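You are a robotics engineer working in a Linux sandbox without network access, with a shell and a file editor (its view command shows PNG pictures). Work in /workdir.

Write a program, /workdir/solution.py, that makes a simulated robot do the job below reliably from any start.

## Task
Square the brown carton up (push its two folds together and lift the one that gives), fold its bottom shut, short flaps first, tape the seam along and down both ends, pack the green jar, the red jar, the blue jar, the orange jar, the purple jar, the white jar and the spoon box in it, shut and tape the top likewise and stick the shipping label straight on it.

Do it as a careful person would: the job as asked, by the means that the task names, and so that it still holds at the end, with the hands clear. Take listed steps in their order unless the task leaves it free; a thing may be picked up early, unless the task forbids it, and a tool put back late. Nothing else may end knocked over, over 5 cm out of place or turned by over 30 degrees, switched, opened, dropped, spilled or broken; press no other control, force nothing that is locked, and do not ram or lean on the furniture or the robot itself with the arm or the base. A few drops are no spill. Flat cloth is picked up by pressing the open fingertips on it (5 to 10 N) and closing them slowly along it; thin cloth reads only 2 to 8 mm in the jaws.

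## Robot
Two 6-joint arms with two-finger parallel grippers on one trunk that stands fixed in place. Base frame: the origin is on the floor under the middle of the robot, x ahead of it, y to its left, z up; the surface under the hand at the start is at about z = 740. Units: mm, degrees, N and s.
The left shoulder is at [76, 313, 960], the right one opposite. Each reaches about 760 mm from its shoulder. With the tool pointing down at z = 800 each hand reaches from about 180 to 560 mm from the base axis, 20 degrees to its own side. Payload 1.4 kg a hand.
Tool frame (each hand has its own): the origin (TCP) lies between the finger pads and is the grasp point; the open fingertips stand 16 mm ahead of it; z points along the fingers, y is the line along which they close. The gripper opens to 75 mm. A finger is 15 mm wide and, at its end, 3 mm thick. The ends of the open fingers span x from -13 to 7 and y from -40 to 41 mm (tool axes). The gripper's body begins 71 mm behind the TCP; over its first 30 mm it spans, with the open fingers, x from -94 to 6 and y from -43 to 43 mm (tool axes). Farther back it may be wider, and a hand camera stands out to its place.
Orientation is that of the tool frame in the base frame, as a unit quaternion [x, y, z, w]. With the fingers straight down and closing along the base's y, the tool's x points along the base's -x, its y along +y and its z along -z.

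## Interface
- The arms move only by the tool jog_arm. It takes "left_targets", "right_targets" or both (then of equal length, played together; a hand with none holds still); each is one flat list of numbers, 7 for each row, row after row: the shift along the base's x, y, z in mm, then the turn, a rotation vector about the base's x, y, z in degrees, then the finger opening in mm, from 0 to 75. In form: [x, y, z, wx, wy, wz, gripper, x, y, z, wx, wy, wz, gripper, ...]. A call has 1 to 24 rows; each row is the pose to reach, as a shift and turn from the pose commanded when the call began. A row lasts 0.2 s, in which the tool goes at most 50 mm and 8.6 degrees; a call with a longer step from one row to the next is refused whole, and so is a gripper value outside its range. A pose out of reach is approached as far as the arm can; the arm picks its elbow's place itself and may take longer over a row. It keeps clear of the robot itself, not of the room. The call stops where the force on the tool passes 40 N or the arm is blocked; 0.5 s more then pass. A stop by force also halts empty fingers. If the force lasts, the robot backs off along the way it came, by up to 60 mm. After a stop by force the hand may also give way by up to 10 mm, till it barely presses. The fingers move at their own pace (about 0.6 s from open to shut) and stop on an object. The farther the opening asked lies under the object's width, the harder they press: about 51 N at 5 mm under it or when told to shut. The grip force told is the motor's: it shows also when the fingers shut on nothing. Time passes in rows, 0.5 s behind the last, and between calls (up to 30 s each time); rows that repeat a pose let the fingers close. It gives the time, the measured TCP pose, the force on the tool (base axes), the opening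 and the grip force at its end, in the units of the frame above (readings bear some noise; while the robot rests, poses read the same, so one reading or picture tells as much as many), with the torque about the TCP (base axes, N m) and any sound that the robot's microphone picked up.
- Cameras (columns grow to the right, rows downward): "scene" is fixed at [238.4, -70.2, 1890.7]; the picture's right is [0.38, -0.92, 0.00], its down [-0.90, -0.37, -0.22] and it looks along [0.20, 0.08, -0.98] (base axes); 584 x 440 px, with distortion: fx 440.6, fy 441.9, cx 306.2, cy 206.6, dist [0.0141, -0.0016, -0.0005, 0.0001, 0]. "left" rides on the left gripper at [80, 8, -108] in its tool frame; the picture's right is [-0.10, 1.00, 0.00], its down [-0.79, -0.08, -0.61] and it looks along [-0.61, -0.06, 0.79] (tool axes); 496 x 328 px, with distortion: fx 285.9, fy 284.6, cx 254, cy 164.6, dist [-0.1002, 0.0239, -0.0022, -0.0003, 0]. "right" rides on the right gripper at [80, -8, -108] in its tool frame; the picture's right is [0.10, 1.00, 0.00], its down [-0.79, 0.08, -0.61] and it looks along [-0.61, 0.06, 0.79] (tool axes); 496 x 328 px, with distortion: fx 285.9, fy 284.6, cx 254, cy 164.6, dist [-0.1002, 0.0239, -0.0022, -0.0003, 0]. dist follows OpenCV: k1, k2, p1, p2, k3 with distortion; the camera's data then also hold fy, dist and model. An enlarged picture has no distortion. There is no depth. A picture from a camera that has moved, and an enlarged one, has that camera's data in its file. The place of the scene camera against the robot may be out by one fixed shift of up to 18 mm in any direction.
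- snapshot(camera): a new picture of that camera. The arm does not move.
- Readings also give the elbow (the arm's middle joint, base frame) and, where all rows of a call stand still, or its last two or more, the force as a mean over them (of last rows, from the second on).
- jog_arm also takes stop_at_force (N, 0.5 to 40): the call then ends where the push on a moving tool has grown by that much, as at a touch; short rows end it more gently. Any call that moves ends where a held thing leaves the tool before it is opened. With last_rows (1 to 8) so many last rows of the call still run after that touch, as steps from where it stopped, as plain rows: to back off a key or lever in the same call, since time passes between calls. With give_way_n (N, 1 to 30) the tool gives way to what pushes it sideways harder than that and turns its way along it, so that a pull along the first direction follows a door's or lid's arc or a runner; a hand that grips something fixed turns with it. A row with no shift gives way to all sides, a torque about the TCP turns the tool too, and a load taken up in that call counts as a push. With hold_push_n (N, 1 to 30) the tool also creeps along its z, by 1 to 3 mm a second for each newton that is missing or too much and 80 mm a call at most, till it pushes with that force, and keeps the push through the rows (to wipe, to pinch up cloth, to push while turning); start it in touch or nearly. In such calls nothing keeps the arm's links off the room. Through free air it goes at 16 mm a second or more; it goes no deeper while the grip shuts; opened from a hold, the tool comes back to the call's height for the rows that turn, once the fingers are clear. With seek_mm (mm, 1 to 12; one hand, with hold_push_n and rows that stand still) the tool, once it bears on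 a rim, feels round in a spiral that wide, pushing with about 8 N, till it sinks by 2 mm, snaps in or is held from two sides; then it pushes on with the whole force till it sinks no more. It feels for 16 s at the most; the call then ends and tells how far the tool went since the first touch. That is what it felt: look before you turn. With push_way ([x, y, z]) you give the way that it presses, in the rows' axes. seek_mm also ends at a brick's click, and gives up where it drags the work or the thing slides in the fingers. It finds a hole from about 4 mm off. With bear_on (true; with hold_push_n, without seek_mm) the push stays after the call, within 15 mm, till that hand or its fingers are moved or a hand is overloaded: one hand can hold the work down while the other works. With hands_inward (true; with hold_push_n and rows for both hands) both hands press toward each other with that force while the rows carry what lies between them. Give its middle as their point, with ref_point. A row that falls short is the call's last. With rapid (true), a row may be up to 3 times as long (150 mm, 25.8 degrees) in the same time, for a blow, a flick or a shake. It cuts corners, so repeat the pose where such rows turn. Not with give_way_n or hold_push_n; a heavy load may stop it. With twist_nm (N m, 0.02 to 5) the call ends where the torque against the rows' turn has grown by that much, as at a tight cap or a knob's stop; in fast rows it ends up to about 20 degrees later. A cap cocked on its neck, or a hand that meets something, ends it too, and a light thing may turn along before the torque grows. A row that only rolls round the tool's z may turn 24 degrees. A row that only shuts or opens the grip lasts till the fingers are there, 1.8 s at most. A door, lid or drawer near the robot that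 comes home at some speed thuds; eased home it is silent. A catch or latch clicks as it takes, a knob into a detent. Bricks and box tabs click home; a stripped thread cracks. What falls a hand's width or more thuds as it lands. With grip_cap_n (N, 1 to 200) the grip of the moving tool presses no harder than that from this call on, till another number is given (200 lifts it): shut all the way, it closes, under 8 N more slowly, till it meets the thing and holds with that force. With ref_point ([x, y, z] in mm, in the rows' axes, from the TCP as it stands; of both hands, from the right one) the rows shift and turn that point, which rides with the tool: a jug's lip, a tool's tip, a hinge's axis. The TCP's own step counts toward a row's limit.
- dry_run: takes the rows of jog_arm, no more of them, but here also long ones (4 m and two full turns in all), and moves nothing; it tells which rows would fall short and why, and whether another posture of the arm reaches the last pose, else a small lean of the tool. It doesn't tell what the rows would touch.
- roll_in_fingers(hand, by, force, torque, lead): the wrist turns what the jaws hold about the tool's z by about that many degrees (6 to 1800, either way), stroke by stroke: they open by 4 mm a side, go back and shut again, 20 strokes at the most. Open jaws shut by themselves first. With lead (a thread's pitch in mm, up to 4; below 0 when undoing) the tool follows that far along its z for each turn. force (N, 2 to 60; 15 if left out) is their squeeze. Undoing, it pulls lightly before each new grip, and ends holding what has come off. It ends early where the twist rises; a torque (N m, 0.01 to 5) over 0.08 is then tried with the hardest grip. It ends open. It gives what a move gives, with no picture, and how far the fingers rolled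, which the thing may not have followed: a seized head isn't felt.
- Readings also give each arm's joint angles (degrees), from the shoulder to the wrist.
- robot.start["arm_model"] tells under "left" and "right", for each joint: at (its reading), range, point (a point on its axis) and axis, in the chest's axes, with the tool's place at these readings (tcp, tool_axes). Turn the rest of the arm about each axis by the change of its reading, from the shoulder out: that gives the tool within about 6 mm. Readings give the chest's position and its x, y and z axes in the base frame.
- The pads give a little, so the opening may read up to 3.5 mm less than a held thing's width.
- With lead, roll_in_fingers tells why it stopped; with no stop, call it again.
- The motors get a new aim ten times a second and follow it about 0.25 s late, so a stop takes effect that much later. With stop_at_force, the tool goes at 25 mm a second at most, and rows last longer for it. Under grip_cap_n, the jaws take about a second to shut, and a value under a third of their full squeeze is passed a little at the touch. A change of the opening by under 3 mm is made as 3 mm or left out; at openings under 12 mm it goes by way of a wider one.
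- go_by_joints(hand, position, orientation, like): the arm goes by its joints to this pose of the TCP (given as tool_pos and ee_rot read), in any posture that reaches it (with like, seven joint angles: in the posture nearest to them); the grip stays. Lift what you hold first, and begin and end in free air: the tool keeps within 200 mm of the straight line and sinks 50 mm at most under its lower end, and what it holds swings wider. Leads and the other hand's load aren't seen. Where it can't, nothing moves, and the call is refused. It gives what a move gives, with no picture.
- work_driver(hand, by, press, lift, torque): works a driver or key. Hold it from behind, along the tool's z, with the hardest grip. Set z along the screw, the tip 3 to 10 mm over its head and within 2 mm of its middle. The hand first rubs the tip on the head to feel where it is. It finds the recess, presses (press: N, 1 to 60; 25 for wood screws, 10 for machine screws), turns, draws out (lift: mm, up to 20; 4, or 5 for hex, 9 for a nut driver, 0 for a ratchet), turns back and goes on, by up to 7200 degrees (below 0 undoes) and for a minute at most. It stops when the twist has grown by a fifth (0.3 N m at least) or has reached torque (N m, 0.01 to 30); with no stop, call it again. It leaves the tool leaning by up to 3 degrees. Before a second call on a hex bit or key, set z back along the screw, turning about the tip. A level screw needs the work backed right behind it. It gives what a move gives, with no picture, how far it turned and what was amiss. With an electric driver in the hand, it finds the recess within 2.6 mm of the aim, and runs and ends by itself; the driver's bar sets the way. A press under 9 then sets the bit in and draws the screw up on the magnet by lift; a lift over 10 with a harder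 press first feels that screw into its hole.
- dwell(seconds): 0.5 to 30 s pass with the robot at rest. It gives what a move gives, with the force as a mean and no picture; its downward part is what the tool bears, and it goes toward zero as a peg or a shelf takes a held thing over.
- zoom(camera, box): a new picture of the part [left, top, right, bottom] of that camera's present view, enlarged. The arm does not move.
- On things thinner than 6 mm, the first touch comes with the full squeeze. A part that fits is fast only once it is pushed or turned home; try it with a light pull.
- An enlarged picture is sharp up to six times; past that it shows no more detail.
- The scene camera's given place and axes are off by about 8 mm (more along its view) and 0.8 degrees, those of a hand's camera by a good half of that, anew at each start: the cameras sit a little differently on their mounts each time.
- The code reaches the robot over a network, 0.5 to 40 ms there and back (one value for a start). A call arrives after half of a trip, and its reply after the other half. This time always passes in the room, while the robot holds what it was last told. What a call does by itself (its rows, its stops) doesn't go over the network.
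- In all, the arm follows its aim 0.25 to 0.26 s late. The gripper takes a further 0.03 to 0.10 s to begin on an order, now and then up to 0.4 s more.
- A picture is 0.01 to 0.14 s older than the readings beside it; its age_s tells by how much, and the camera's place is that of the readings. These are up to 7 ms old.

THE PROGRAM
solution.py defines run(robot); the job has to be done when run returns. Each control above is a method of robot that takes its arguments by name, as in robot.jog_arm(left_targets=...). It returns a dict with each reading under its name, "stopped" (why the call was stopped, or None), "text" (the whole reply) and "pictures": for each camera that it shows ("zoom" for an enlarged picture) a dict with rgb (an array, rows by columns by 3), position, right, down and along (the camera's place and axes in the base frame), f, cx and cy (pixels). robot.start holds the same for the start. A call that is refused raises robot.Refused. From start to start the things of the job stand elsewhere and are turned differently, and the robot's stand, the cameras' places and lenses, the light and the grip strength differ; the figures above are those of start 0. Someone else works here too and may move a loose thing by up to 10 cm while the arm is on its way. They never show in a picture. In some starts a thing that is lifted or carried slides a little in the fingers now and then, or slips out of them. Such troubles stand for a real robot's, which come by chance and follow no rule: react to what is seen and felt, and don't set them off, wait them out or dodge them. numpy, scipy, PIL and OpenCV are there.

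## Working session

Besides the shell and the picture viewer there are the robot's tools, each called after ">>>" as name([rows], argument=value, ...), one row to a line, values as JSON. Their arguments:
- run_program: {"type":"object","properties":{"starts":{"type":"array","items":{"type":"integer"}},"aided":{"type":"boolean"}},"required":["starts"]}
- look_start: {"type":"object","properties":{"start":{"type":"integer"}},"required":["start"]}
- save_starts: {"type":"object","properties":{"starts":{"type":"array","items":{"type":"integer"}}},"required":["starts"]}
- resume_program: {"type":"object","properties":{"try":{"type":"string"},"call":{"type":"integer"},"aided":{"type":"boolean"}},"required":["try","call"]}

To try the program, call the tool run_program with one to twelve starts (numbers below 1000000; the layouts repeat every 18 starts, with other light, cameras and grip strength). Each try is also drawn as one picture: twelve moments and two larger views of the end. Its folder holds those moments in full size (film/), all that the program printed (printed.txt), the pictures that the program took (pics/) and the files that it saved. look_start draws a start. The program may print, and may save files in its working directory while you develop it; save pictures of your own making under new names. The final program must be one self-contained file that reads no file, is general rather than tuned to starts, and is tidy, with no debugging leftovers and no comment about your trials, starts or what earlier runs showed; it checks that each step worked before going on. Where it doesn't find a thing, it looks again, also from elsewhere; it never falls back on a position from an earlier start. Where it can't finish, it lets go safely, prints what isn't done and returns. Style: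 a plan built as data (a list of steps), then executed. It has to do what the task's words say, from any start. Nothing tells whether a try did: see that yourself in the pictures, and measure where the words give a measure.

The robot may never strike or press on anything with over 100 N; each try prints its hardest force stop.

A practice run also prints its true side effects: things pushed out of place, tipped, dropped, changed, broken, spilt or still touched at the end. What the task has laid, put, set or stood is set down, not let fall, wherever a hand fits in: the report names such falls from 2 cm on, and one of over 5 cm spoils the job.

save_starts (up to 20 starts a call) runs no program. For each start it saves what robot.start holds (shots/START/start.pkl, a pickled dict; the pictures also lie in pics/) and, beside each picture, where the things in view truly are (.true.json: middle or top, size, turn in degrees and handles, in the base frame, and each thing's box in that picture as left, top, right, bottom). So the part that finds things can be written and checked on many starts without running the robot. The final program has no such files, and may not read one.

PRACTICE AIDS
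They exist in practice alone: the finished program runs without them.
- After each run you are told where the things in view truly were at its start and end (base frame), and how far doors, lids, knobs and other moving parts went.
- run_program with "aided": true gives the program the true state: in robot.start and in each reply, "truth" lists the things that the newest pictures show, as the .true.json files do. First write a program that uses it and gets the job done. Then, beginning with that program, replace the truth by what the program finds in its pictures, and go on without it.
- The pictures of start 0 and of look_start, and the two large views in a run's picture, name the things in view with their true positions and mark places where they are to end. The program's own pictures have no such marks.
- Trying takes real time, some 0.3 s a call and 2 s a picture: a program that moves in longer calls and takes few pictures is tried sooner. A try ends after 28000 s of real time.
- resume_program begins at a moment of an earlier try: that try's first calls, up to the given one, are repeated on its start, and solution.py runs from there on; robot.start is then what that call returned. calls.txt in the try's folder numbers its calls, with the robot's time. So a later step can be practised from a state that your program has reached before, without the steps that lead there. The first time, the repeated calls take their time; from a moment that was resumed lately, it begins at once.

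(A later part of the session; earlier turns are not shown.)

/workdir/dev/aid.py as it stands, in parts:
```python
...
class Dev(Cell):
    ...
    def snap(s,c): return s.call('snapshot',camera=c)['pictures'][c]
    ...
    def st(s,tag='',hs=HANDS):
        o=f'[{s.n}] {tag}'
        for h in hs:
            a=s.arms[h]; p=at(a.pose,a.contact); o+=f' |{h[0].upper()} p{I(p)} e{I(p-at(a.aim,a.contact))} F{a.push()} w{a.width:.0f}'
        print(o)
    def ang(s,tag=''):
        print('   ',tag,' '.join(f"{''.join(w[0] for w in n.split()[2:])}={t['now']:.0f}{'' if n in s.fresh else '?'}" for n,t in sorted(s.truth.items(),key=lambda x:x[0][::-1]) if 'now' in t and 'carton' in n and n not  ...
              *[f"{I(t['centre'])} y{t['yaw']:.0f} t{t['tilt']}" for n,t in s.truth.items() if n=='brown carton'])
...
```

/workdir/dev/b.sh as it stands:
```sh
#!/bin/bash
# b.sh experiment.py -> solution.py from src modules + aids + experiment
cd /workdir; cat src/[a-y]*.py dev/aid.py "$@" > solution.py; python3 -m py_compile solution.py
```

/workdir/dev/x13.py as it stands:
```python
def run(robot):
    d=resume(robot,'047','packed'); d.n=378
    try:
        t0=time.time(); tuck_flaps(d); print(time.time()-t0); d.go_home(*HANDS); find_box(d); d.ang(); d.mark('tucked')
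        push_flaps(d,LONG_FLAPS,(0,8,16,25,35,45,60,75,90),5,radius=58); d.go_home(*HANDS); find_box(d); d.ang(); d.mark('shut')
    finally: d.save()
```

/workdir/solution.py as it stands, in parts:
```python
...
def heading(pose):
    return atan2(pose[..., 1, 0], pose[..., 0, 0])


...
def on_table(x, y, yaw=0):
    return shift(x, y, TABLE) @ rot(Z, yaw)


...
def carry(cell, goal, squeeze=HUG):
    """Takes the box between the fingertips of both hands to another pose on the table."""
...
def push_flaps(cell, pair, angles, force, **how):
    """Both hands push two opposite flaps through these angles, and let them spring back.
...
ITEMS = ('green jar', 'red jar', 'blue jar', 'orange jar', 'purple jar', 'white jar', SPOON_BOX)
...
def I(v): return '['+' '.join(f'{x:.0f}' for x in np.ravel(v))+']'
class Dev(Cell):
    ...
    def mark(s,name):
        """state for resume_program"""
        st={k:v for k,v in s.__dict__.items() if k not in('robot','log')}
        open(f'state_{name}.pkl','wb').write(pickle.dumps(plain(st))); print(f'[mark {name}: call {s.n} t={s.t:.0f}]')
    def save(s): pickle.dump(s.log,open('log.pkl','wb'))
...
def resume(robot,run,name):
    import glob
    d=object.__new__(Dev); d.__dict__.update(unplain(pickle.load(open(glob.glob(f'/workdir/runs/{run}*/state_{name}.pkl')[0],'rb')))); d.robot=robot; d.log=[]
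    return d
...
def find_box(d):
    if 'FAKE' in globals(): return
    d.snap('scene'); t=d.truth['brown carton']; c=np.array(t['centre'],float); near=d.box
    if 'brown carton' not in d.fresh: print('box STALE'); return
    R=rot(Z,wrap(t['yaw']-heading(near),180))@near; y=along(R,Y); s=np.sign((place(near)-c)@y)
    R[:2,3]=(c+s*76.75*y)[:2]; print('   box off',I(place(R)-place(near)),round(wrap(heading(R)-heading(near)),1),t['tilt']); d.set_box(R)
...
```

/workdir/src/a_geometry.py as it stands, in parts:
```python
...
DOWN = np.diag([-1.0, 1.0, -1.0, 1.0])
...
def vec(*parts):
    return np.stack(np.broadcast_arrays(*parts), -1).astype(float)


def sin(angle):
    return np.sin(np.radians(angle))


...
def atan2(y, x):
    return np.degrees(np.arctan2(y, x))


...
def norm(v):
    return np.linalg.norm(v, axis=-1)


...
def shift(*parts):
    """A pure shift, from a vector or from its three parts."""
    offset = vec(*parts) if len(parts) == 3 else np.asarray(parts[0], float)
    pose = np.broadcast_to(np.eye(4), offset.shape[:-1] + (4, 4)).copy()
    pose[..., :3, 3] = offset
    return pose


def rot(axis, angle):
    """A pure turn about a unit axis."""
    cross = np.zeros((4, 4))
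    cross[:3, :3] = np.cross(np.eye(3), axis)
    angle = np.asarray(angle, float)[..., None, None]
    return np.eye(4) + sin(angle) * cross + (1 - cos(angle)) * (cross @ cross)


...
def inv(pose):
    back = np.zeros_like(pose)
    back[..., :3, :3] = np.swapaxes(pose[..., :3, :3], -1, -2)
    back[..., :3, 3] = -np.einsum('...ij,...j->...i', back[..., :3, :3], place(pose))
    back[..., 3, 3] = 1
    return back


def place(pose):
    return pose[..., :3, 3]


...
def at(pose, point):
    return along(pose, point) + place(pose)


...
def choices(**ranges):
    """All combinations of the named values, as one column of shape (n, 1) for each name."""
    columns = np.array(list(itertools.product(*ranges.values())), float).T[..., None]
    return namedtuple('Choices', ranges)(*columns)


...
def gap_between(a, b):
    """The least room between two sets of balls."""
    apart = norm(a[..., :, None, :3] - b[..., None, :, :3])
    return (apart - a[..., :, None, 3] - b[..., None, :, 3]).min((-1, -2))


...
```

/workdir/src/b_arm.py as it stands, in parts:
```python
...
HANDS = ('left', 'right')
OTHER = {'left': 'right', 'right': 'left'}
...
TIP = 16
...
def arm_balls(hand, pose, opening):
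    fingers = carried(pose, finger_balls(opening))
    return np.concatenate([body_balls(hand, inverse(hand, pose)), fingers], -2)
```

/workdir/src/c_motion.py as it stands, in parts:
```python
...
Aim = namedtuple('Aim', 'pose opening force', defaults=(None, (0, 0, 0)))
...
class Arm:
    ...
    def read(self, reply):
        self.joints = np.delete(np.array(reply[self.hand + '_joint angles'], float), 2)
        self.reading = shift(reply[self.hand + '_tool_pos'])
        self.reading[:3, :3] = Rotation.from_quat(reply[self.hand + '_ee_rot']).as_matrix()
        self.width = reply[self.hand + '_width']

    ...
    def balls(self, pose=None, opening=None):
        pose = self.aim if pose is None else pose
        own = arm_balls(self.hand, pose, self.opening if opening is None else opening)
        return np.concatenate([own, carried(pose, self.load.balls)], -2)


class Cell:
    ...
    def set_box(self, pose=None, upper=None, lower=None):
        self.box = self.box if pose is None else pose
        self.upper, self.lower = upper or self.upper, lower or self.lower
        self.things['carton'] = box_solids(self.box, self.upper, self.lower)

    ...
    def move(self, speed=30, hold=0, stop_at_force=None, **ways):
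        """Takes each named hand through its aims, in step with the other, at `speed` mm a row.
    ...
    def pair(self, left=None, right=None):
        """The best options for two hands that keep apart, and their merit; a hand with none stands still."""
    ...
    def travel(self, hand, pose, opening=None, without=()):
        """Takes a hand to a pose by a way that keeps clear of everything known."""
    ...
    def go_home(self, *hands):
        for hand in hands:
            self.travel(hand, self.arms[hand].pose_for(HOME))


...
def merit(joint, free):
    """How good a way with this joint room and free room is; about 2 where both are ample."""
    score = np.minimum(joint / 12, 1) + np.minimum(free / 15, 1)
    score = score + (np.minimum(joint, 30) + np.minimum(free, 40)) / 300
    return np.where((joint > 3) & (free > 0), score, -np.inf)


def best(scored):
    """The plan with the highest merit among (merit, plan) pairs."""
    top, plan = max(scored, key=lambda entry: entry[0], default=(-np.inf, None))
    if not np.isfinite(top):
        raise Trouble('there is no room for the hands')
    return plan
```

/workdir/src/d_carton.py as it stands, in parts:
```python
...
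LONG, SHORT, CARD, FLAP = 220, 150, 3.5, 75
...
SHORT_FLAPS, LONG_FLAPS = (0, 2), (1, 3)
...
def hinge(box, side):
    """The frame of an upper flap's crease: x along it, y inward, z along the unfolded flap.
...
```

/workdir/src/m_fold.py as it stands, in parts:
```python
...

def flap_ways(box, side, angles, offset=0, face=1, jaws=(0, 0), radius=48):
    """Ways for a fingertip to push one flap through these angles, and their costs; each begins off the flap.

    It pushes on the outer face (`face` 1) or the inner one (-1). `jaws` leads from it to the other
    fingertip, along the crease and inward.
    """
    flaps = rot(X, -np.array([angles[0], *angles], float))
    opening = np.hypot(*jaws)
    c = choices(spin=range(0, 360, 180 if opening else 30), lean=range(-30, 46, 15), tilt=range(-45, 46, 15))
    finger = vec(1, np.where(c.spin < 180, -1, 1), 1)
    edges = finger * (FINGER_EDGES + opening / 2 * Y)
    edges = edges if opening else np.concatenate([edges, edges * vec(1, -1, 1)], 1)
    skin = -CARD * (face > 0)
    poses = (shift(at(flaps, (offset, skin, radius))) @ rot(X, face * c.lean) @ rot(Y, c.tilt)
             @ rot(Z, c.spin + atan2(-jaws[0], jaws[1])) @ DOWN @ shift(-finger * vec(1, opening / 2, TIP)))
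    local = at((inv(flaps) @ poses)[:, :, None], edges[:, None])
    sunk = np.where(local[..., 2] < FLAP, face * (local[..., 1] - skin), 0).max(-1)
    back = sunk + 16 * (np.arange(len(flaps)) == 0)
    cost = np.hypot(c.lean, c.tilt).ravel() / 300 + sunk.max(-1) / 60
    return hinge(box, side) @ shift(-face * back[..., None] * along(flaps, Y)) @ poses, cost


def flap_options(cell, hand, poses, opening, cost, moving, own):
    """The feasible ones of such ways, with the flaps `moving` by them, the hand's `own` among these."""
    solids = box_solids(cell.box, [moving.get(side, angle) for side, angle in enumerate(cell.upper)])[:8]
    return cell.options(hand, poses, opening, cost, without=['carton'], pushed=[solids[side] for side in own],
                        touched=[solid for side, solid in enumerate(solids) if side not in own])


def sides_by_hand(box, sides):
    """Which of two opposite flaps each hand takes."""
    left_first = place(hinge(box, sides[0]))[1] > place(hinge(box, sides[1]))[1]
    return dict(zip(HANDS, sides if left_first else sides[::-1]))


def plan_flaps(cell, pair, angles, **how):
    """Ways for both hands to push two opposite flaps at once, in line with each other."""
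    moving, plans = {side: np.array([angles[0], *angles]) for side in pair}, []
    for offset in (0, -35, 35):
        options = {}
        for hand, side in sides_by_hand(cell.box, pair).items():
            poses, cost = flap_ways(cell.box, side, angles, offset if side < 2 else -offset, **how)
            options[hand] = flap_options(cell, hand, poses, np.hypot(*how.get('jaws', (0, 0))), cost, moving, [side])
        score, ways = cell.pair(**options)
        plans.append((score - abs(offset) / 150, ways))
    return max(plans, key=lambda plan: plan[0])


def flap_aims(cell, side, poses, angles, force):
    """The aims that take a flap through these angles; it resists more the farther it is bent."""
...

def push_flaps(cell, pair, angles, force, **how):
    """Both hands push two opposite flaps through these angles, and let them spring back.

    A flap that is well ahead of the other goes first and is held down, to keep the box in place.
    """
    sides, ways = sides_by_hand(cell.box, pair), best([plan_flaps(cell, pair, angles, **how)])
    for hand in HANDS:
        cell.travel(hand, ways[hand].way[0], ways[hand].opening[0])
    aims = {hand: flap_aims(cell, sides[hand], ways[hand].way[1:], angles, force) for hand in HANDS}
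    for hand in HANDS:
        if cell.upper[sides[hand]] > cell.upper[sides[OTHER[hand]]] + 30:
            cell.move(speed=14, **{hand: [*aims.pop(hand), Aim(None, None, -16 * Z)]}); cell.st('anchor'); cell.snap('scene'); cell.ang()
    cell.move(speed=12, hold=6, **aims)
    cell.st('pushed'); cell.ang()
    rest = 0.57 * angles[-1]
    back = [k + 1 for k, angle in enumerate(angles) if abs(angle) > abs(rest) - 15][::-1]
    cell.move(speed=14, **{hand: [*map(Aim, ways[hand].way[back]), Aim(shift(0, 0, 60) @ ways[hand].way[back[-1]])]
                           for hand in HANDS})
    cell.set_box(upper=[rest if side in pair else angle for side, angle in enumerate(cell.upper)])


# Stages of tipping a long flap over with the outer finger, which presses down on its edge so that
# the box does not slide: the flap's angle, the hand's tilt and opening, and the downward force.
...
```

View /workdir/pics/m.png

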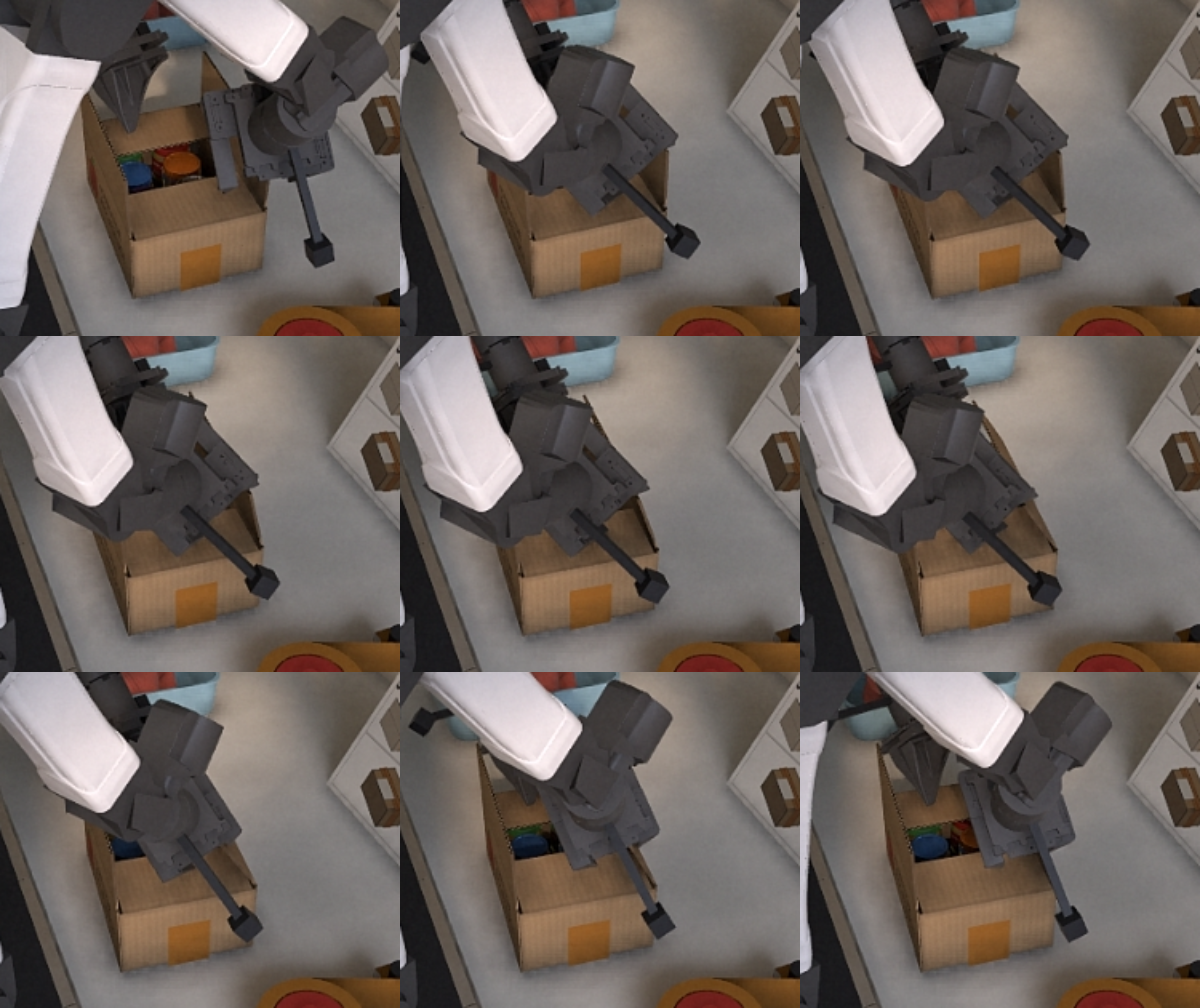

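```bash
cd /workdir; python3 - <<'E'
s=open('src/m_fold.py').read()
i=s.index("# Stages of tipping")
s=s[:i]+'''# One hand can hold both short flaps: its fingertips on the far one, the roots of its fingers on the
# near one. Stages of getting there: way from the near crease, height, and the hand's lean.
BRIDGING, BRIDGE_SPAN = ((110, 3, 30), (160, 3, 30), (162, -6, 42)), 118
FOLDING_SHORT, FOLDING_LONG = (-30, -10, 15, 40, 65, 85, 96), (0, 8, 16, 25, 35, 50, 62, 75, 90)
TRAPPED = 6


def plan_tuck(cell):
    """Ways for one hand to bridge the short flaps, and for the other to help and then fold a long flap."""
    sides, plans = sides_by_hand(cell.box, SHORT_FLAPS), []
    angles = (cell.upper[0], *FOLDING_SHORT)
    folding = np.array([angles[0], *angles] + [97] * len(BRIDGING))
    way, height, lean = np.array(BRIDGING, float).T
    for hand, long in itertools.product(HANDS, LONG_FLAPS):
        helper, crease = OTHER[hand], hinge(cell.box, sides[hand])
        toward = np.sign(at(inv(crease), place(hinge(cell.box, long)))[0])
        c = choices(spin=(270,), lean=lean[:1], tilt=(0,), yaw=(0, -8, 8, -16, 16))
        offset = -22 * toward - BRIDGE_SPAN * sin(c.yaw)
        poses, cost = flap_ways(cell.box, sides[hand], angles, offset, radius=55, stances=c)
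        bridge = (crease @ shift(offset, way, CARD + height) @ rot(Z, c.yaw) @ rot(X, lean) @ rot(Z, c.spin)
                  @ DOWN @ shift(5, 0, -TIP))
        moving = {side: folding for side in SHORT_FLAPS}
        bridges = flap_options(cell, hand, np.concatenate([poses, bridge], 1), 0, cost, moving, SHORT_FLAPS)
        poses, cost = flap_ways(cell.box, sides[helper], angles, -32 * toward, radius=45)
        holds = flap_options(cell, helper, poses[:, np.minimum(range(len(folding)), len(angles))], 0, cost,
                             moving, [sides[helper]])
        score, ways = cell.pair(**{hand: bridges, helper: holds})
        if ways:
            moving = {0: 90, 2: 90, long: np.array([0, *FOLDING_LONG])}
            poses, cost = flap_ways(cell.box, long, FOLDING_LONG, radius=62)
            still = cell.arms[hand].balls(ways[hand].way[-1], 0)
            apart = gap_between(arm_balls(helper, poses[:, :TRAPPED + 1:2], 0), still).min(-1)
            cost = cost + np.where(apart > 4, np.maximum(0, 1 - apart / 25), np.inf)
            plans += [(score + push.merit, (hand, long, ways, push))
                      for push in flap_options(cell, helper, poses, 0, cost, moving, [long])[:1]]
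    return max(plans, key=lambda plan: plan[0], default=(-np.inf, None))


def tuck_flaps(cell):
    """Folds the short flaps over the goods and traps them under one long flap."""
    bridger, long, ways, push = best([plan_tuck(cell)])
    helper, angles = OTHER[bridger], (cell.upper[0], *FOLDING_SHORT)
    print(bridger, long, [(w.merit.round(2), w.way[0][:3, 2], w.way[0][:3, 0]) for w in (*ways.values(), push)])
    for hand in HANDS:
        cell.travel(hand, ways[hand].way[0], 0)
    cell.move(speed=12, hold=1, **{hand: flap_aims(cell, side, ways[hand].way[1:], angles, 3.5)
                                   for hand, side in sides_by_hand(cell.box, SHORT_FLAPS).items()})
    cell.st(); cell.snap('scene'); cell.ang()
    cell.move(speed=12, hold=1, **{bridger: [Aim(pose, 0, -force * Z)
                                            for pose, force in zip(ways[bridger].way[-3:], (1, 1, 4))]})
    cell.st(); cell.snap('scene'); cell.ang()
    cell.set_box(upper=(90, 0, 90, 0))
    cell.move(speed=14, **{helper: [Aim(None), Aim(shift(0, 0, 50) @ ways[helper].way[-1])]})
    cell.travel(helper, push.way[0]); cell.st(); cell.snap('scene'); cell.ang()
    aims = [aim._replace(force=aim.force * (0.7, 0.7, 1)) for aim in flap_aims(cell, long, push.way[1:], FOLDING_LONG, 6)]
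    cell.move(speed=10, hold=1, **{helper: aims[:TRAPPED]}); cell.st(); cell.snap('scene'); cell.ang()
    cell.move(speed=14, **{bridger: [Aim(None), Aim(shift(0, 0, 100) @ ways[bridger].way[-1])]})
    cell.snap('scene'); cell.ang()
    cell.go_home(bridger)
    cell.move(speed=10, hold=6, **{helper: aims[TRAPPED:]}); cell.st(); cell.snap('scene'); cell.ang()
    cell.move(speed=14, **{helper: [*map(Aim, push.way[:TRAPPED - 2:-1]), Aim(shift(0, 0, 60) @ push.way[TRAPPED])]})
    cell.set_box(upper=[90 if side in SHORT_FLAPS else 51 * (side == long) for side in range(4)])
'''
s=s.replace("jaws=(0, 0), radius=48):","opening=0, radius=48, stances=None):")
s=s.replace('''    It pushes on the outer face (`face` 1) or the inner one (-1). `jaws` leads from it to the other
    fingertip, along the crease and inward.
''','''    It pushes on the outer face (`face` 1) or the inner one (-1). Open fingers straddle the wall.
''')
s=s.replace('''    opening = np.hypot(*jaws)
    c = choices(spin=range(0, 360, 180 if opening else 30), lean=range(-30, 46, 15), tilt=range(-45, 46, 15))
    finger = vec(1, np.where(c.spin < 180, -1, 1), 1)''','''    c = stances or choices(spin=range(0, 360, 180 if opening else 30), lean=range(-30, 46, 15),
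                           tilt=range(-45, 46, 15), yaw=(0,))
    finger = vec(1, np.where(c.spin < 180, 1, -1), 1)''')
s=s.replace('''    poses = (shift(at(flaps, (offset, skin, radius))) @ rot(X, face * c.lean) @ rot(Y, c.tilt)
             @ rot(Z, c.spin + atan2(-jaws[0], jaws[1])) @ DOWN''','''    poses = (shift(at(flaps, vec(offset, skin, radius))) @ rot(Z, c.yaw) @ rot(X, face * c.lean) @ rot(Y, c.tilt)
             @ rot(Z, c.spin) @ DOWN''')
s=s.replace("cost = np.hypot(c.lean, c.tilt).ravel() / 300 + sunk.max(-1) / 60","cost = norm(vec(c.lean, c.tilt, c.yaw)).ravel() / 300 + sunk.max(-1) / 60")
s=s.replace("np.hypot(*how.get('jaws', (0, 0)))","how.get('opening', 0)")
open('src/m_fold.py','w').write(s)
E
dev/b.sh dev/x13.py && timeout 500 python3 dev/fake.py 6 2>&1 | grep -v '^\[\|lw=' | tail -8
```

```text
left 1 [(np.float64(0.19), array([-0.2, -0.5, -0.9]), array([-0.3, -0.8,  0.5])), (np.float64(1.7), array([ 0.3,  0.7, -0.7]), array([-0.8,  0.6,  0.2])), (np.float64(1.21), array([ 0.3,  0.2, -0.9]), array([ 0.8, -0.6,  0.1]))]
12.874622821807861
```

>>> resume_program(try="047_start6", call=378, aided=true)

```text
start 6: the program ran to its end; ended at 781 s after 30 calls; force stops 0; side effects: none; picture: runs/051_start6/film.png
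truly, at the start (base frame, mm): brown carton middle [373.0, 5.0, 742.0], turned -90.0 degrees; green jar middle [244.0, 161.0, 768.0], turned 162.0 degrees; brown carton inside top [333.0, 5.0, 818.0], turned -90.0 degrees; red jar middle [242.0, 236.0, 768.0], turned 97.0 degrees; blue jar middle [449.0, 180.0, 768.0], turned 134.0 degrees; orange jar middle [317.0, 239.0, 768.0], turned -89.0 degrees; purple jar middle [575.0, 93.0, 768.0], turned -171.0 degrees; white jar middle [446.0, 279.0, 768.0], turned -28.0 degrees; spoon box middle [600.0, 204.0, 756.0], turned 100.0 degrees; shipping label middle [483.0, -465.0, 815.0], turned -90.0 degrees; brown carton front bottom flap middle [289.0, 5.0, 742.0], turned to 0.0 degrees (shut 90.0, open 0.0); brown carton left bottom flap middle [293.0, 40.0, 748.0], turned to 0.0 degrees (shut 90.0, open 0.0); brown carton back bottom flap middle [289.0, -145.0, 751.0], turned to 0.0 degrees (shut 90.0, open 0.0); brown carton left wall middle [373.0, 40.0, 748.0], turned to 2.0 degrees (shut 90.0, open 0.0); brown carton back wall middle [373.0, -145.0, 751.0], turned to 178.0 degrees (shut 90.0, open 0.0); brown carton right bottom flap middle [293.0, -180.0, 744.0], turned to -0.0 degrees (shut 90.0, open 0.0)
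truly, at the end (base frame, mm): brown carton middle [489.0, 32.0, 787.0], turned -65.0 degrees; green jar middle [352.0, 63.0, 775.0], turned -180.0 degrees; red jar middle [409.0, 85.0, 775.0], turned -19.0 degrees; blue jar middle [371.0, 15.0, 775.0], turned 24.0 degrees; orange jar middle [428.0, 41.0, 775.0], turned 160.0 degrees; purple jar middle [392.0, -27.0, 771.0], turned 179.0 degrees; white jar middle [449.0, -2.0, 773.0], turned -63.0 degrees; spoon box middle [448.0, -68.0, 763.0], turned 23.0 degrees; shipping label middle [483.0, -465.0, 815.0], turned -90.0 degrees; red tape gun middle [375.0, -319.0, 769.0], turned 42.0 degrees; red baby shorts middle [434.0, 470.0, 768.0], its own corners (two of the hem, then the upper outer ends) [[416.0, 415.0, 745.0], [380.0, 486.0, 745.0], [438.0, 509.0, 745.0], [470.0, 514.0, 746.0]], the middle of its top edge [425.0, 547.0, 773.0], 33% lying open; laundry basket middle [438.0, 475.0, 772.0], turned -90.0 degrees; label feeder middle [509.0, -465.0, 777.0], turned -90.0 degrees; brown carton left top flap middle [387.0, 68.0, 842.0], turned to 69.9 degrees (shut 90.0, open 0.0); brown carton left wall middle [372.0, 101.0, 787.0], turned to 89.9 degrees (shut 90.0, open 0.0); brown carton right top flap middle [451.0, -69.0, 842.0], turned to 70.1 degrees (shut 90.0, open 0.0)
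truly, parts that move: brown carton front bottom flap turns from 90 (shut) to 0 (open) degrees: 0 at the start, 0 to 90 on the way, 90 at the end; brown carton left bottom flap turns from 90 (shut) to 0 (open) degrees: 0 at the start, 0 to 89.8 on the way, 89.7 at the end; brown carton back bottom flap turns from 90 (shut) to 0 (open) degrees: 0 at the start, 0 to 90 on the way, 90 at the end; brown carton left wall turns from 90 (shut) to 0 (open) degrees: 2 at the start, 2 to 89.9 on the way, 89.9 at the end; brown carton back wall turns from 90 (shut) to 0 (open) degrees: 178 at the start, 90.1 to 178 on the way, 90.1 at the end; brown carton right bottom flap turns from 90 (shut) to 0 (open) degrees: -0 at the start, -0 to 89.8 on the way, 89.7 at the end; brown carton right top flap turns from 90 (shut) to 0 (open) degrees: -49.8 at the start, -49.8 to 95.7 on the way, 70.1 at the end; brown carton left top flap turns from 90 (shut) to 0 (open) degrees: -50.7 at the start, -50.7 to 90.7 on the way, 69.9 at the end
left 1 [(np.float64(0.19), array([-0.2, -0.5, -0.9]), array([-0.3, -0.8,  0.5])), (np.float64(1.7), array([ 0.3,  0.7, -0.7]), array([-0.8,  0.6,  0.2])), (np.float64(1.21), array([ 0.3,  0.2, -0.9]), array([ 0.8, -0.6,  0.1]))]
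[381]  |L p[346 46 833] e[-0 1 0] F[-0.5 -1.1 -4.5] w0 |R p[317 -75 831] e[2 -1 -3] F[-1.  -3.8 -0.2] w0
     lw=90 rw=90 bbf=90? lbf=90? rbf=90 fbf=90? ltf=91 rtf=93 [428 -18 787] y-95 t90
[383]  |L p[336 -63 828] e[1 3 -4] F[-1.  -0.9 -2.3] w0 |R p[315 -76 829] e[0 -3 -5] F[-1.  -4.6  0.9] w0
     lw=90? rw=90 bbf=90? lbf=90? rbf=90 fbf=90? ltf=91? rtf=96 [428 -18 787] y-95 t90
[387]  |L p[336 -63 828] e[1 3 -4] F[-1.  -1.  -2.5] w0 |R p[251 -2 895] e[1 -0 -1] F[-1.7 -1.1  3.4] w0
     lw=90? rw=90 bbf=90? lbf=90? rbf=90 fbf=90? ltf=91? rtf=96 [428 -18 787] y-95 t90
[389]  |L p[344 -65 829] e[8 0 -3] F[-3.4 -1.3 -3.6] w0 |R p[298 -14 867] e[-21 -6 -12] F[ 7.2 -1.  -1.6] w0
     lw=90? rw=90 bbf=90? lbf=90? rbf=90 fbf=90? btf=26 ltf=91? rtf=94 [439 -14 787] y-92 t90
     lw=90? rw=90? bbf=90 lbf=90? rbf=90? fbf=90? btf=15 ltf=78 rtf=81 [457 -5 787] y-84 t90
[394]  |L p[349 350 1029] e[0 -1 0] F[ 0.   0.6 -0.9] w0 |R p[320 -24 830] e[-18 -15 -9] F[ 5.3  2.2 -9. ] w0
     lw=90 rw=90? bbf=90 lbf=90 rbf=90? fbf=90? btf=8 ltf=69 rtf=74 [476 7 787] y-76 t90
77.5238208770752
   box off [58 3 0] 20.0 90
     lw=90? rw=90 bbf=90? lbf=90? rbf=90? fbf=90? btf=8? ltf=69 rtf=74 [484 12 787] y-75 t90
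[mark tucked: call 399 t=752]
[402] anchor |L p[512 18 894] e[6 1 1] F[-1.  -0.8 -0.5] w0 |R p[353 -44 808] e[-40 -32 -33] F[-1.2 -0.5  2.6] w0
     lw=90? rw=90? bbf=90 lbf=90? rbf=90? fbf=90? btf=8 ltf=69 rtf=73 ftf=5 [510 29 787] y-67 t90
[404] pushed |L p[494 -2 870] e[68 3 27] F[ -5.9 -11.7 -19. ] w0 |R p[349 -48 806] e[-44 -36 -35] F[-0.6  0.1  2.7] w0
     lw=90? rw=90? bbf=90 lbf=90? rbf=90? fbf=90? btf=8 ltf=70 rtf=71 ftf=8 [493 20 787] y-69 t90
   box off [10 7 0] 10.0 90
     lw=90 rw=90? bbf=90? lbf=90? rbf=90? fbf=90? btf=8? ltf=70 rtf=70 [489 32 787] y-65 t90
[mark shut: call 408 t=782]
```

```bash
cd /workdir; r=$(ls -d runs/* | tail -1); head -40 $r/printed.txt | sed 's/bbf.*fbf=90.//' | cut -c1-200; cd $r/pics; python3 - <<'E'
import cv2,glob,numpy as np
fs=sorted(glob.glob('*_scene.png'))[:9]
ims=[cv2.resize(cv2.imread(f)[90:300,190:440],None,fx=1.4,fy=1.4) for f in fs]; ims+=[ims[0]*0]*9
cv2.imwrite('/workdir/pics/m.png',np.vstack([np.hstack(ims[i:i+3]) for i in (0,3,6)]))
E
```

```text
left 1 [(np.float64(0.19), array([-0.2, -0.5, -0.9]), array([-0.3, -0.8,  0.5])), (np.float64(1.7), array([ 0.3,  0.7, -0.7]), array([-0.8,  0.6,  0.2])), (np.float64(1.21), array([ 0.3,  0.2, -0.9]),
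[381]  |L p[346 46 833] e[-0 1 0] F[-0.5 -1.1 -4.5] w0 |R p[317 -75 831] e[2 -1 -3] F[-1.  -3.8 -0.2] w0
     lw=90 rw=90  ltf=91 rtf=93 [428 -18 787] y-95 t90
[383]  |L p[336 -63 828] e[1 3 -4] F[-1.  -0.9 -2.3] w0 |R p[315 -76 829] e[0 -3 -5] F[-1.  -4.6  0.9] w0
     lw=90? rw=90  ltf=91? rtf=96 [428 -18 787] y-95 t90
[387]  |L p[336 -63 828] e[1 3 -4] F[-1.  -1.  -2.5] w0 |R p[251 -2 895] e[1 -0 -1] F[-1.7 -1.1  3.4] w0
     lw=90? rw=90  ltf=91? rtf=96 [428 -18 787] y-95 t90
[389]  |L p[344 -65 829] e[8 0 -3] F[-3.4 -1.3 -3.6] w0 |R p[298 -14 867] e[-21 -6 -12] F[ 7.2 -1.  -1.6] w0
     lw=90? rw=90  btf=26 ltf=91? rtf=94 [439 -14 787] y-92 t90
     lw=90? rw=90?  btf=15 ltf=78 rtf=81 [457 -5 787] y-84 t90
[394]  |L p[349 350 1029] e[0 -1 0] F[ 0.   0.6 -0.9] w0 |R p[320 -24 830] e[-18 -15 -9] F[ 5.3  2.2 -9. ] w0
     lw=90 rw=90?  btf=8 ltf=69 rtf=74 [476 7 787] y-76 t90
77.5238208770752
   box off [58 3 0] 20.0 90
     lw=90? rw=90  btf=8? ltf=69 rtf=74 [484 12 787] y-75 t90
[mark tucked: call 399 t=752]
[402] anchor |L p[512 18 894] e[6 1 1] F[-1.  -0.8 -0.5] w0 |R p[353 -44 808] e[-40 -32 -33] F[-1.2 -0.5  2.6] w0
     lw=90? rw=90?  btf=8 ltf=69 rtf=73 ftf=5 [510 29 787] y-67 t90
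[404] pushed |L p[494 -2 870] e[68 3 27] F[ -5.9 -11.7 -19. ] w0 |R p[349 -48 806] e[-44 -36 -35] F[-0.6  0.1  2.7] w0
     lw=90? rw=90?  btf=8 ltf=70 rtf=71 ftf=8 [493 20 787] y-69 t90
   box off [10 7 0] 10.0 90
     lw=90 rw=90?  btf=8? ltf=70 rtf=70 [489 32 787] y-65 t90
[mark shut: call 408 t=782]
```

```bash
cd /workdir; python3 - <<'E'
s=open('src/m_fold.py').read()
s=s.replace("c = choices(spin=(270,), lean=lean[:1], tilt=(0,), yaw=(0, -8, 8, -16, 16))\n        offset = -22 * toward - BRIDGE_SPAN * sin(c.yaw)",
"c = choices(spin=(270,), lean=lean[:1], tilt=(0,), yaw=toward * np.array((-4, 0, 6, 12)))\n        offset = -25 * toward - BRIDGE_SPAN * sin(c.yaw)")
s=s.replace("aim._replace(force=aim.force * (0.7, 0.7, 1))","aim._replace(force=aim.force * (0.55, 0.55, 1) - norm(aim.force) * 0.3 * Z)")
s=s.replace("(0, 8, 16, 25, 35, 50, 62, 75, 90)\nTRAPPED","(0, 8, 16, 25, 35, 48, 62, 75, 90)\nTRAPPED")
open('src/m_fold.py','w').write(s)
E
dev/b.sh dev/x13.py; cat > dev/t28.py <<'E'
import sys; sys.path.insert(0,'/workdir')
from solution import *
d=resume(None,'047','packed'); d.things={k:d.things[k] for k in('table','robot')}
for x,y in((350,-10),(400,-10),(400,-70),(460,-10)):
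    for yaw in(60,75,90,105,120,135):
        d.set_box(on_table(x,y,yaw)@shift(0,0,49)); sc,p=plan_tuck(d)
        print((x,y,yaw),p and (p[0],p[1],I([10*w.merit for w in(p[2][p[0]],p[2][OTHER[p[0]]],p[3])]),p[2][p[0]].number),flush=True)
E
timeout 560 python3 dev/t28.py
```

```text
(350, -10, 60) ('left', 3, '[9 5 17]', np.int64(1))
(350, -10, 75) ('left', 1, '[2 17 16]', np.int64(0))
(350, -10, 90) None
(350, -10, 105) ('right', 3, '[5 17 19]', np.int64(2))
(350, -10, 120) ('right', 3, '[9 5 17]', np.int64(1))
(350, -10, 135) None
(400, -10, 60) ('left', 3, '[9 15 17]', np.int64(1))
(400, -10, 75) ('left', 3, '[3 17 19]', np.int64(2))
(400, -10, 90) None
(400, -10, 105) ('right', 3, '[7 17 19]', np.int64(2))
(400, -10, 120) ('right', 3, '[9 14 16]', np.int64(0))
(400, -10, 135) None
(400, -70, 60) ('left', 3, '[9 16 17]', np.int64(1))
(400, -70, 75) None
(400, -70, 90) ('right', 1, '[4 17 17]', np.int64(0))
(400, -70, 105) ('right', 1, '[7 17 20]', np.int64(2))
(400, -70, 120) ('right', 3, '[7 16 16]', np.int64(0))
(400, -70, 135) None
(460, -10, 60) None
(460, -10, 75) ('left', 3, '[7 17 16]', np.int64(2))
(460, -10, 90) None
(460, -10, 105) ('right', 3, '[9 17 15]', np.int64(1))
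(460, -10, 120) None
(460, -10, 135) None
```

```bash
cd /workdir; cat > dev/x13.py <<'E'
def run(robot):
    d=resume(robot,'047','packed'); d.n=378
    try:
        for n in ITEMS: del d.things[n]
        carry(d,on_table(405,-30,110)@shift(0,0,49),9); d.go_home(*HANDS); find_box(d); d.mark('moved')
        t0=time.time(); tuck_flaps(d); print(time.time()-t0); d.go_home(*HANDS); find_box(d); d.ang(); d.mark('tucked')
        push_flaps(d,LONG_FLAPS,(0,8,16,25,35,45,60,75,90),5,radius=58); d.go_home(*HANDS); find_box(d); d.ang(); d.mark('shut')
    finally: d.save()
E
dev/b.sh dev/x13.py && timeout 500 python3 dev/fake.py 6 2>&1 | grep -v '^\[[0-9]\|lw=' | tail -8; python3 - <<'E'
import sys; sys.path.insert(0,'/workdir')
from solution import *
d=resume(None,'047','packed'); print(heading(d.box),d.upper,d.lower)
E
```

```text
    carry(d,on_table(405,-30,110)@shift(0,0,49),9); d.go_home(*HANDS); find_box(d); d.mark('moved')
    ~~~~~^^^^^^^^^^^^^^^^^^^^^^^^^^^^^^^^^^^^^^^^^
  File "/workdir/solution.py", line 827, in carry
    way, grips = best([plan_carry(cell, cell.box, goal)])
                 ~~~~^^^^^^^^^^^^^^^^^^^^^^^^^^^^^^^^^^^^
  File "/workdir/solution.py", line 611, in best
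    raise Trouble('there is no room for the hands')
solution.Trouble: there is no room for the hands
84.99999999999999 [-54.15, 0, -54.15, 0] (90, 90, 90, 90)
```

```bash
cd /workdir; python3 - <<'E'
s=open('src/m_fold.py').read()
s=s.replace("def push_flaps(cell, pair, angles, force, **how):","def push_flaps(cell, pair, angles, rest, force, **how):").replace("    rest = 0.57 * angles[-1]\n","")
s=s.replace("if abs(angle) > abs(rest) - 15][::-1]","if how.get('face', 1) * (angle - rest) > -15][::-1]")
open('src/m_fold.py','w').write(s)
E
cat > dev/x13.py <<'E'
def run(robot):
    d=resume(robot,'047','packed'); d.n=378
    try:
        for n in ITEMS: del d.things[n]
        push_flaps(d,SHORT_FLAPS,(-54,-35,-15,5,22,40),0,3); find_box(d); d.ang()
        carry(d,on_table(405,-30,110)@shift(0,0,49),9); d.go_home(*HANDS); find_box(d); d.ang(); d.mark('moved')
        t0=time.time(); tuck_flaps(d); print(time.time()-t0); d.go_home(*HANDS); find_box(d); d.ang(); d.mark('tucked')
        push_flaps(d,LONG_FLAPS,(0,8,16,25,35,45,60,75,90),51,5,radius=58); d.go_home(*HANDS); find_box(d); d.ang(); d.mark('shut')
    finally: d.save()
E
sed -i 's/^FOLDING_SHORT, FOLDING_LONG = (-30, -10, 15, 40, 65, 85, 96)/FOLDING_SHORT, FOLDING_LONG = (15, 40, 65, 85, 96)/' src/m_fold.py
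dev/b.sh dev/x13.py && timeout 500 python3 dev/fake.py 6 2>&1 | grep -v '^\[[0-9]\|lw=' | tail -8
```

```text
[(np.float64(2.23), array([-0.1, -0.8, -0.5]), array([ 0.3, -0.8, -0.5])), (np.float64(2.2), array([ 0.2,  0.7, -0.7]), array([-0.1,  0.7, -0.7]))]
[mark moved: call 394 t=35]
right 3 [(np.float64(1.9), array([ 0.5, -0.6, -0.7]), array([-0.6, -0.8,  0.2])), (np.float64(1.09), array([-0.2,  0.5, -0.9]), array([-0.3,  0.8,  0.5])), (np.float64(1.65), array([-0.1, -0.8, -0.6]), array([-0.6,  0.5, -0.6]))]
5.530138969421387
[mark tucked: call 413 t=73]
[mark shut: call 422 t=101]
```

```bash
cd /workdir; ls; ls src dev; wc -l src/*.py dev/aid.py; cat dev/x13.py
```

```text
__pycache__
dev
pics
runs
shots
solution.py
src
start0
dev:
aid.py
b.sh
ba.py
ba2.py
build.sh
cal.py
e1.py
e2.py
e3.py
e4.py
e5.py
e6.py
e7.py
f1.py
f2.py
f3.py
f4.py
fake.py
fit1.py
fit2.py
last.sh
lay.py
lib.py
mont.py
pat.py
plot.py
rl.py
t1.py
t10.py
t11.py
t12.py
t13.py
t14.py
t15.py
t2.py
t20.py
t21.py
t22.py
t23.py
t24.py
t25.py
t26.py
t27.py
t28.py
t3.py
t4.py
t5.py
t6.py
t7.py
t8.py
t9.py
vis.py
x1.py
x10.py
x11.py
x12.py
x13.py
x2.py
x3.py
x4.py
x5.py
x6.py
x7.py
x8.py
x9.py

src:
a_geometry.py
b_arm.py
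c_motion.py
d_carton.py
m_fold.py
n_tape.py
o_pack.py
p_label.py
  178 src/a_geometry.py
  124 src/b_arm.py
  311 src/c_motion.py
   61 src/d_carton.py
  304 src/m_fold.py
   98 src/n_tape.py
  158 src/o_pack.py
   15 src/p_label.py
  100 dev/aid.py
 1349 total
def run(robot):
    d=resume(robot,'047','packed'); d.n=378
    try:
        for n in ITEMS: del d.things[n]
        push_flaps(d,SHORT_FLAPS,(-54,-35,-15,5,22,40),0,3); find_box(d); d.ang()
        carry(d,on_table(405,-30,110)@shift(0,0,49),9); d.go_home(*HANDS); find_box(d); d.ang(); d.mark('moved')
        t0=time.time(); tuck_flaps(d); print(time.time()-t0); d.go_home(*HANDS); find_box(d); d.ang(); d.mark('tucked')
        push_flaps(d,LONG_FLAPS,(0,8,16,25,35,45,60,75,90),51,5,radius=58); d.go_home(*HANDS); find_box(d); d.ang(); d.mark('shut')
    finally: d.save()
```

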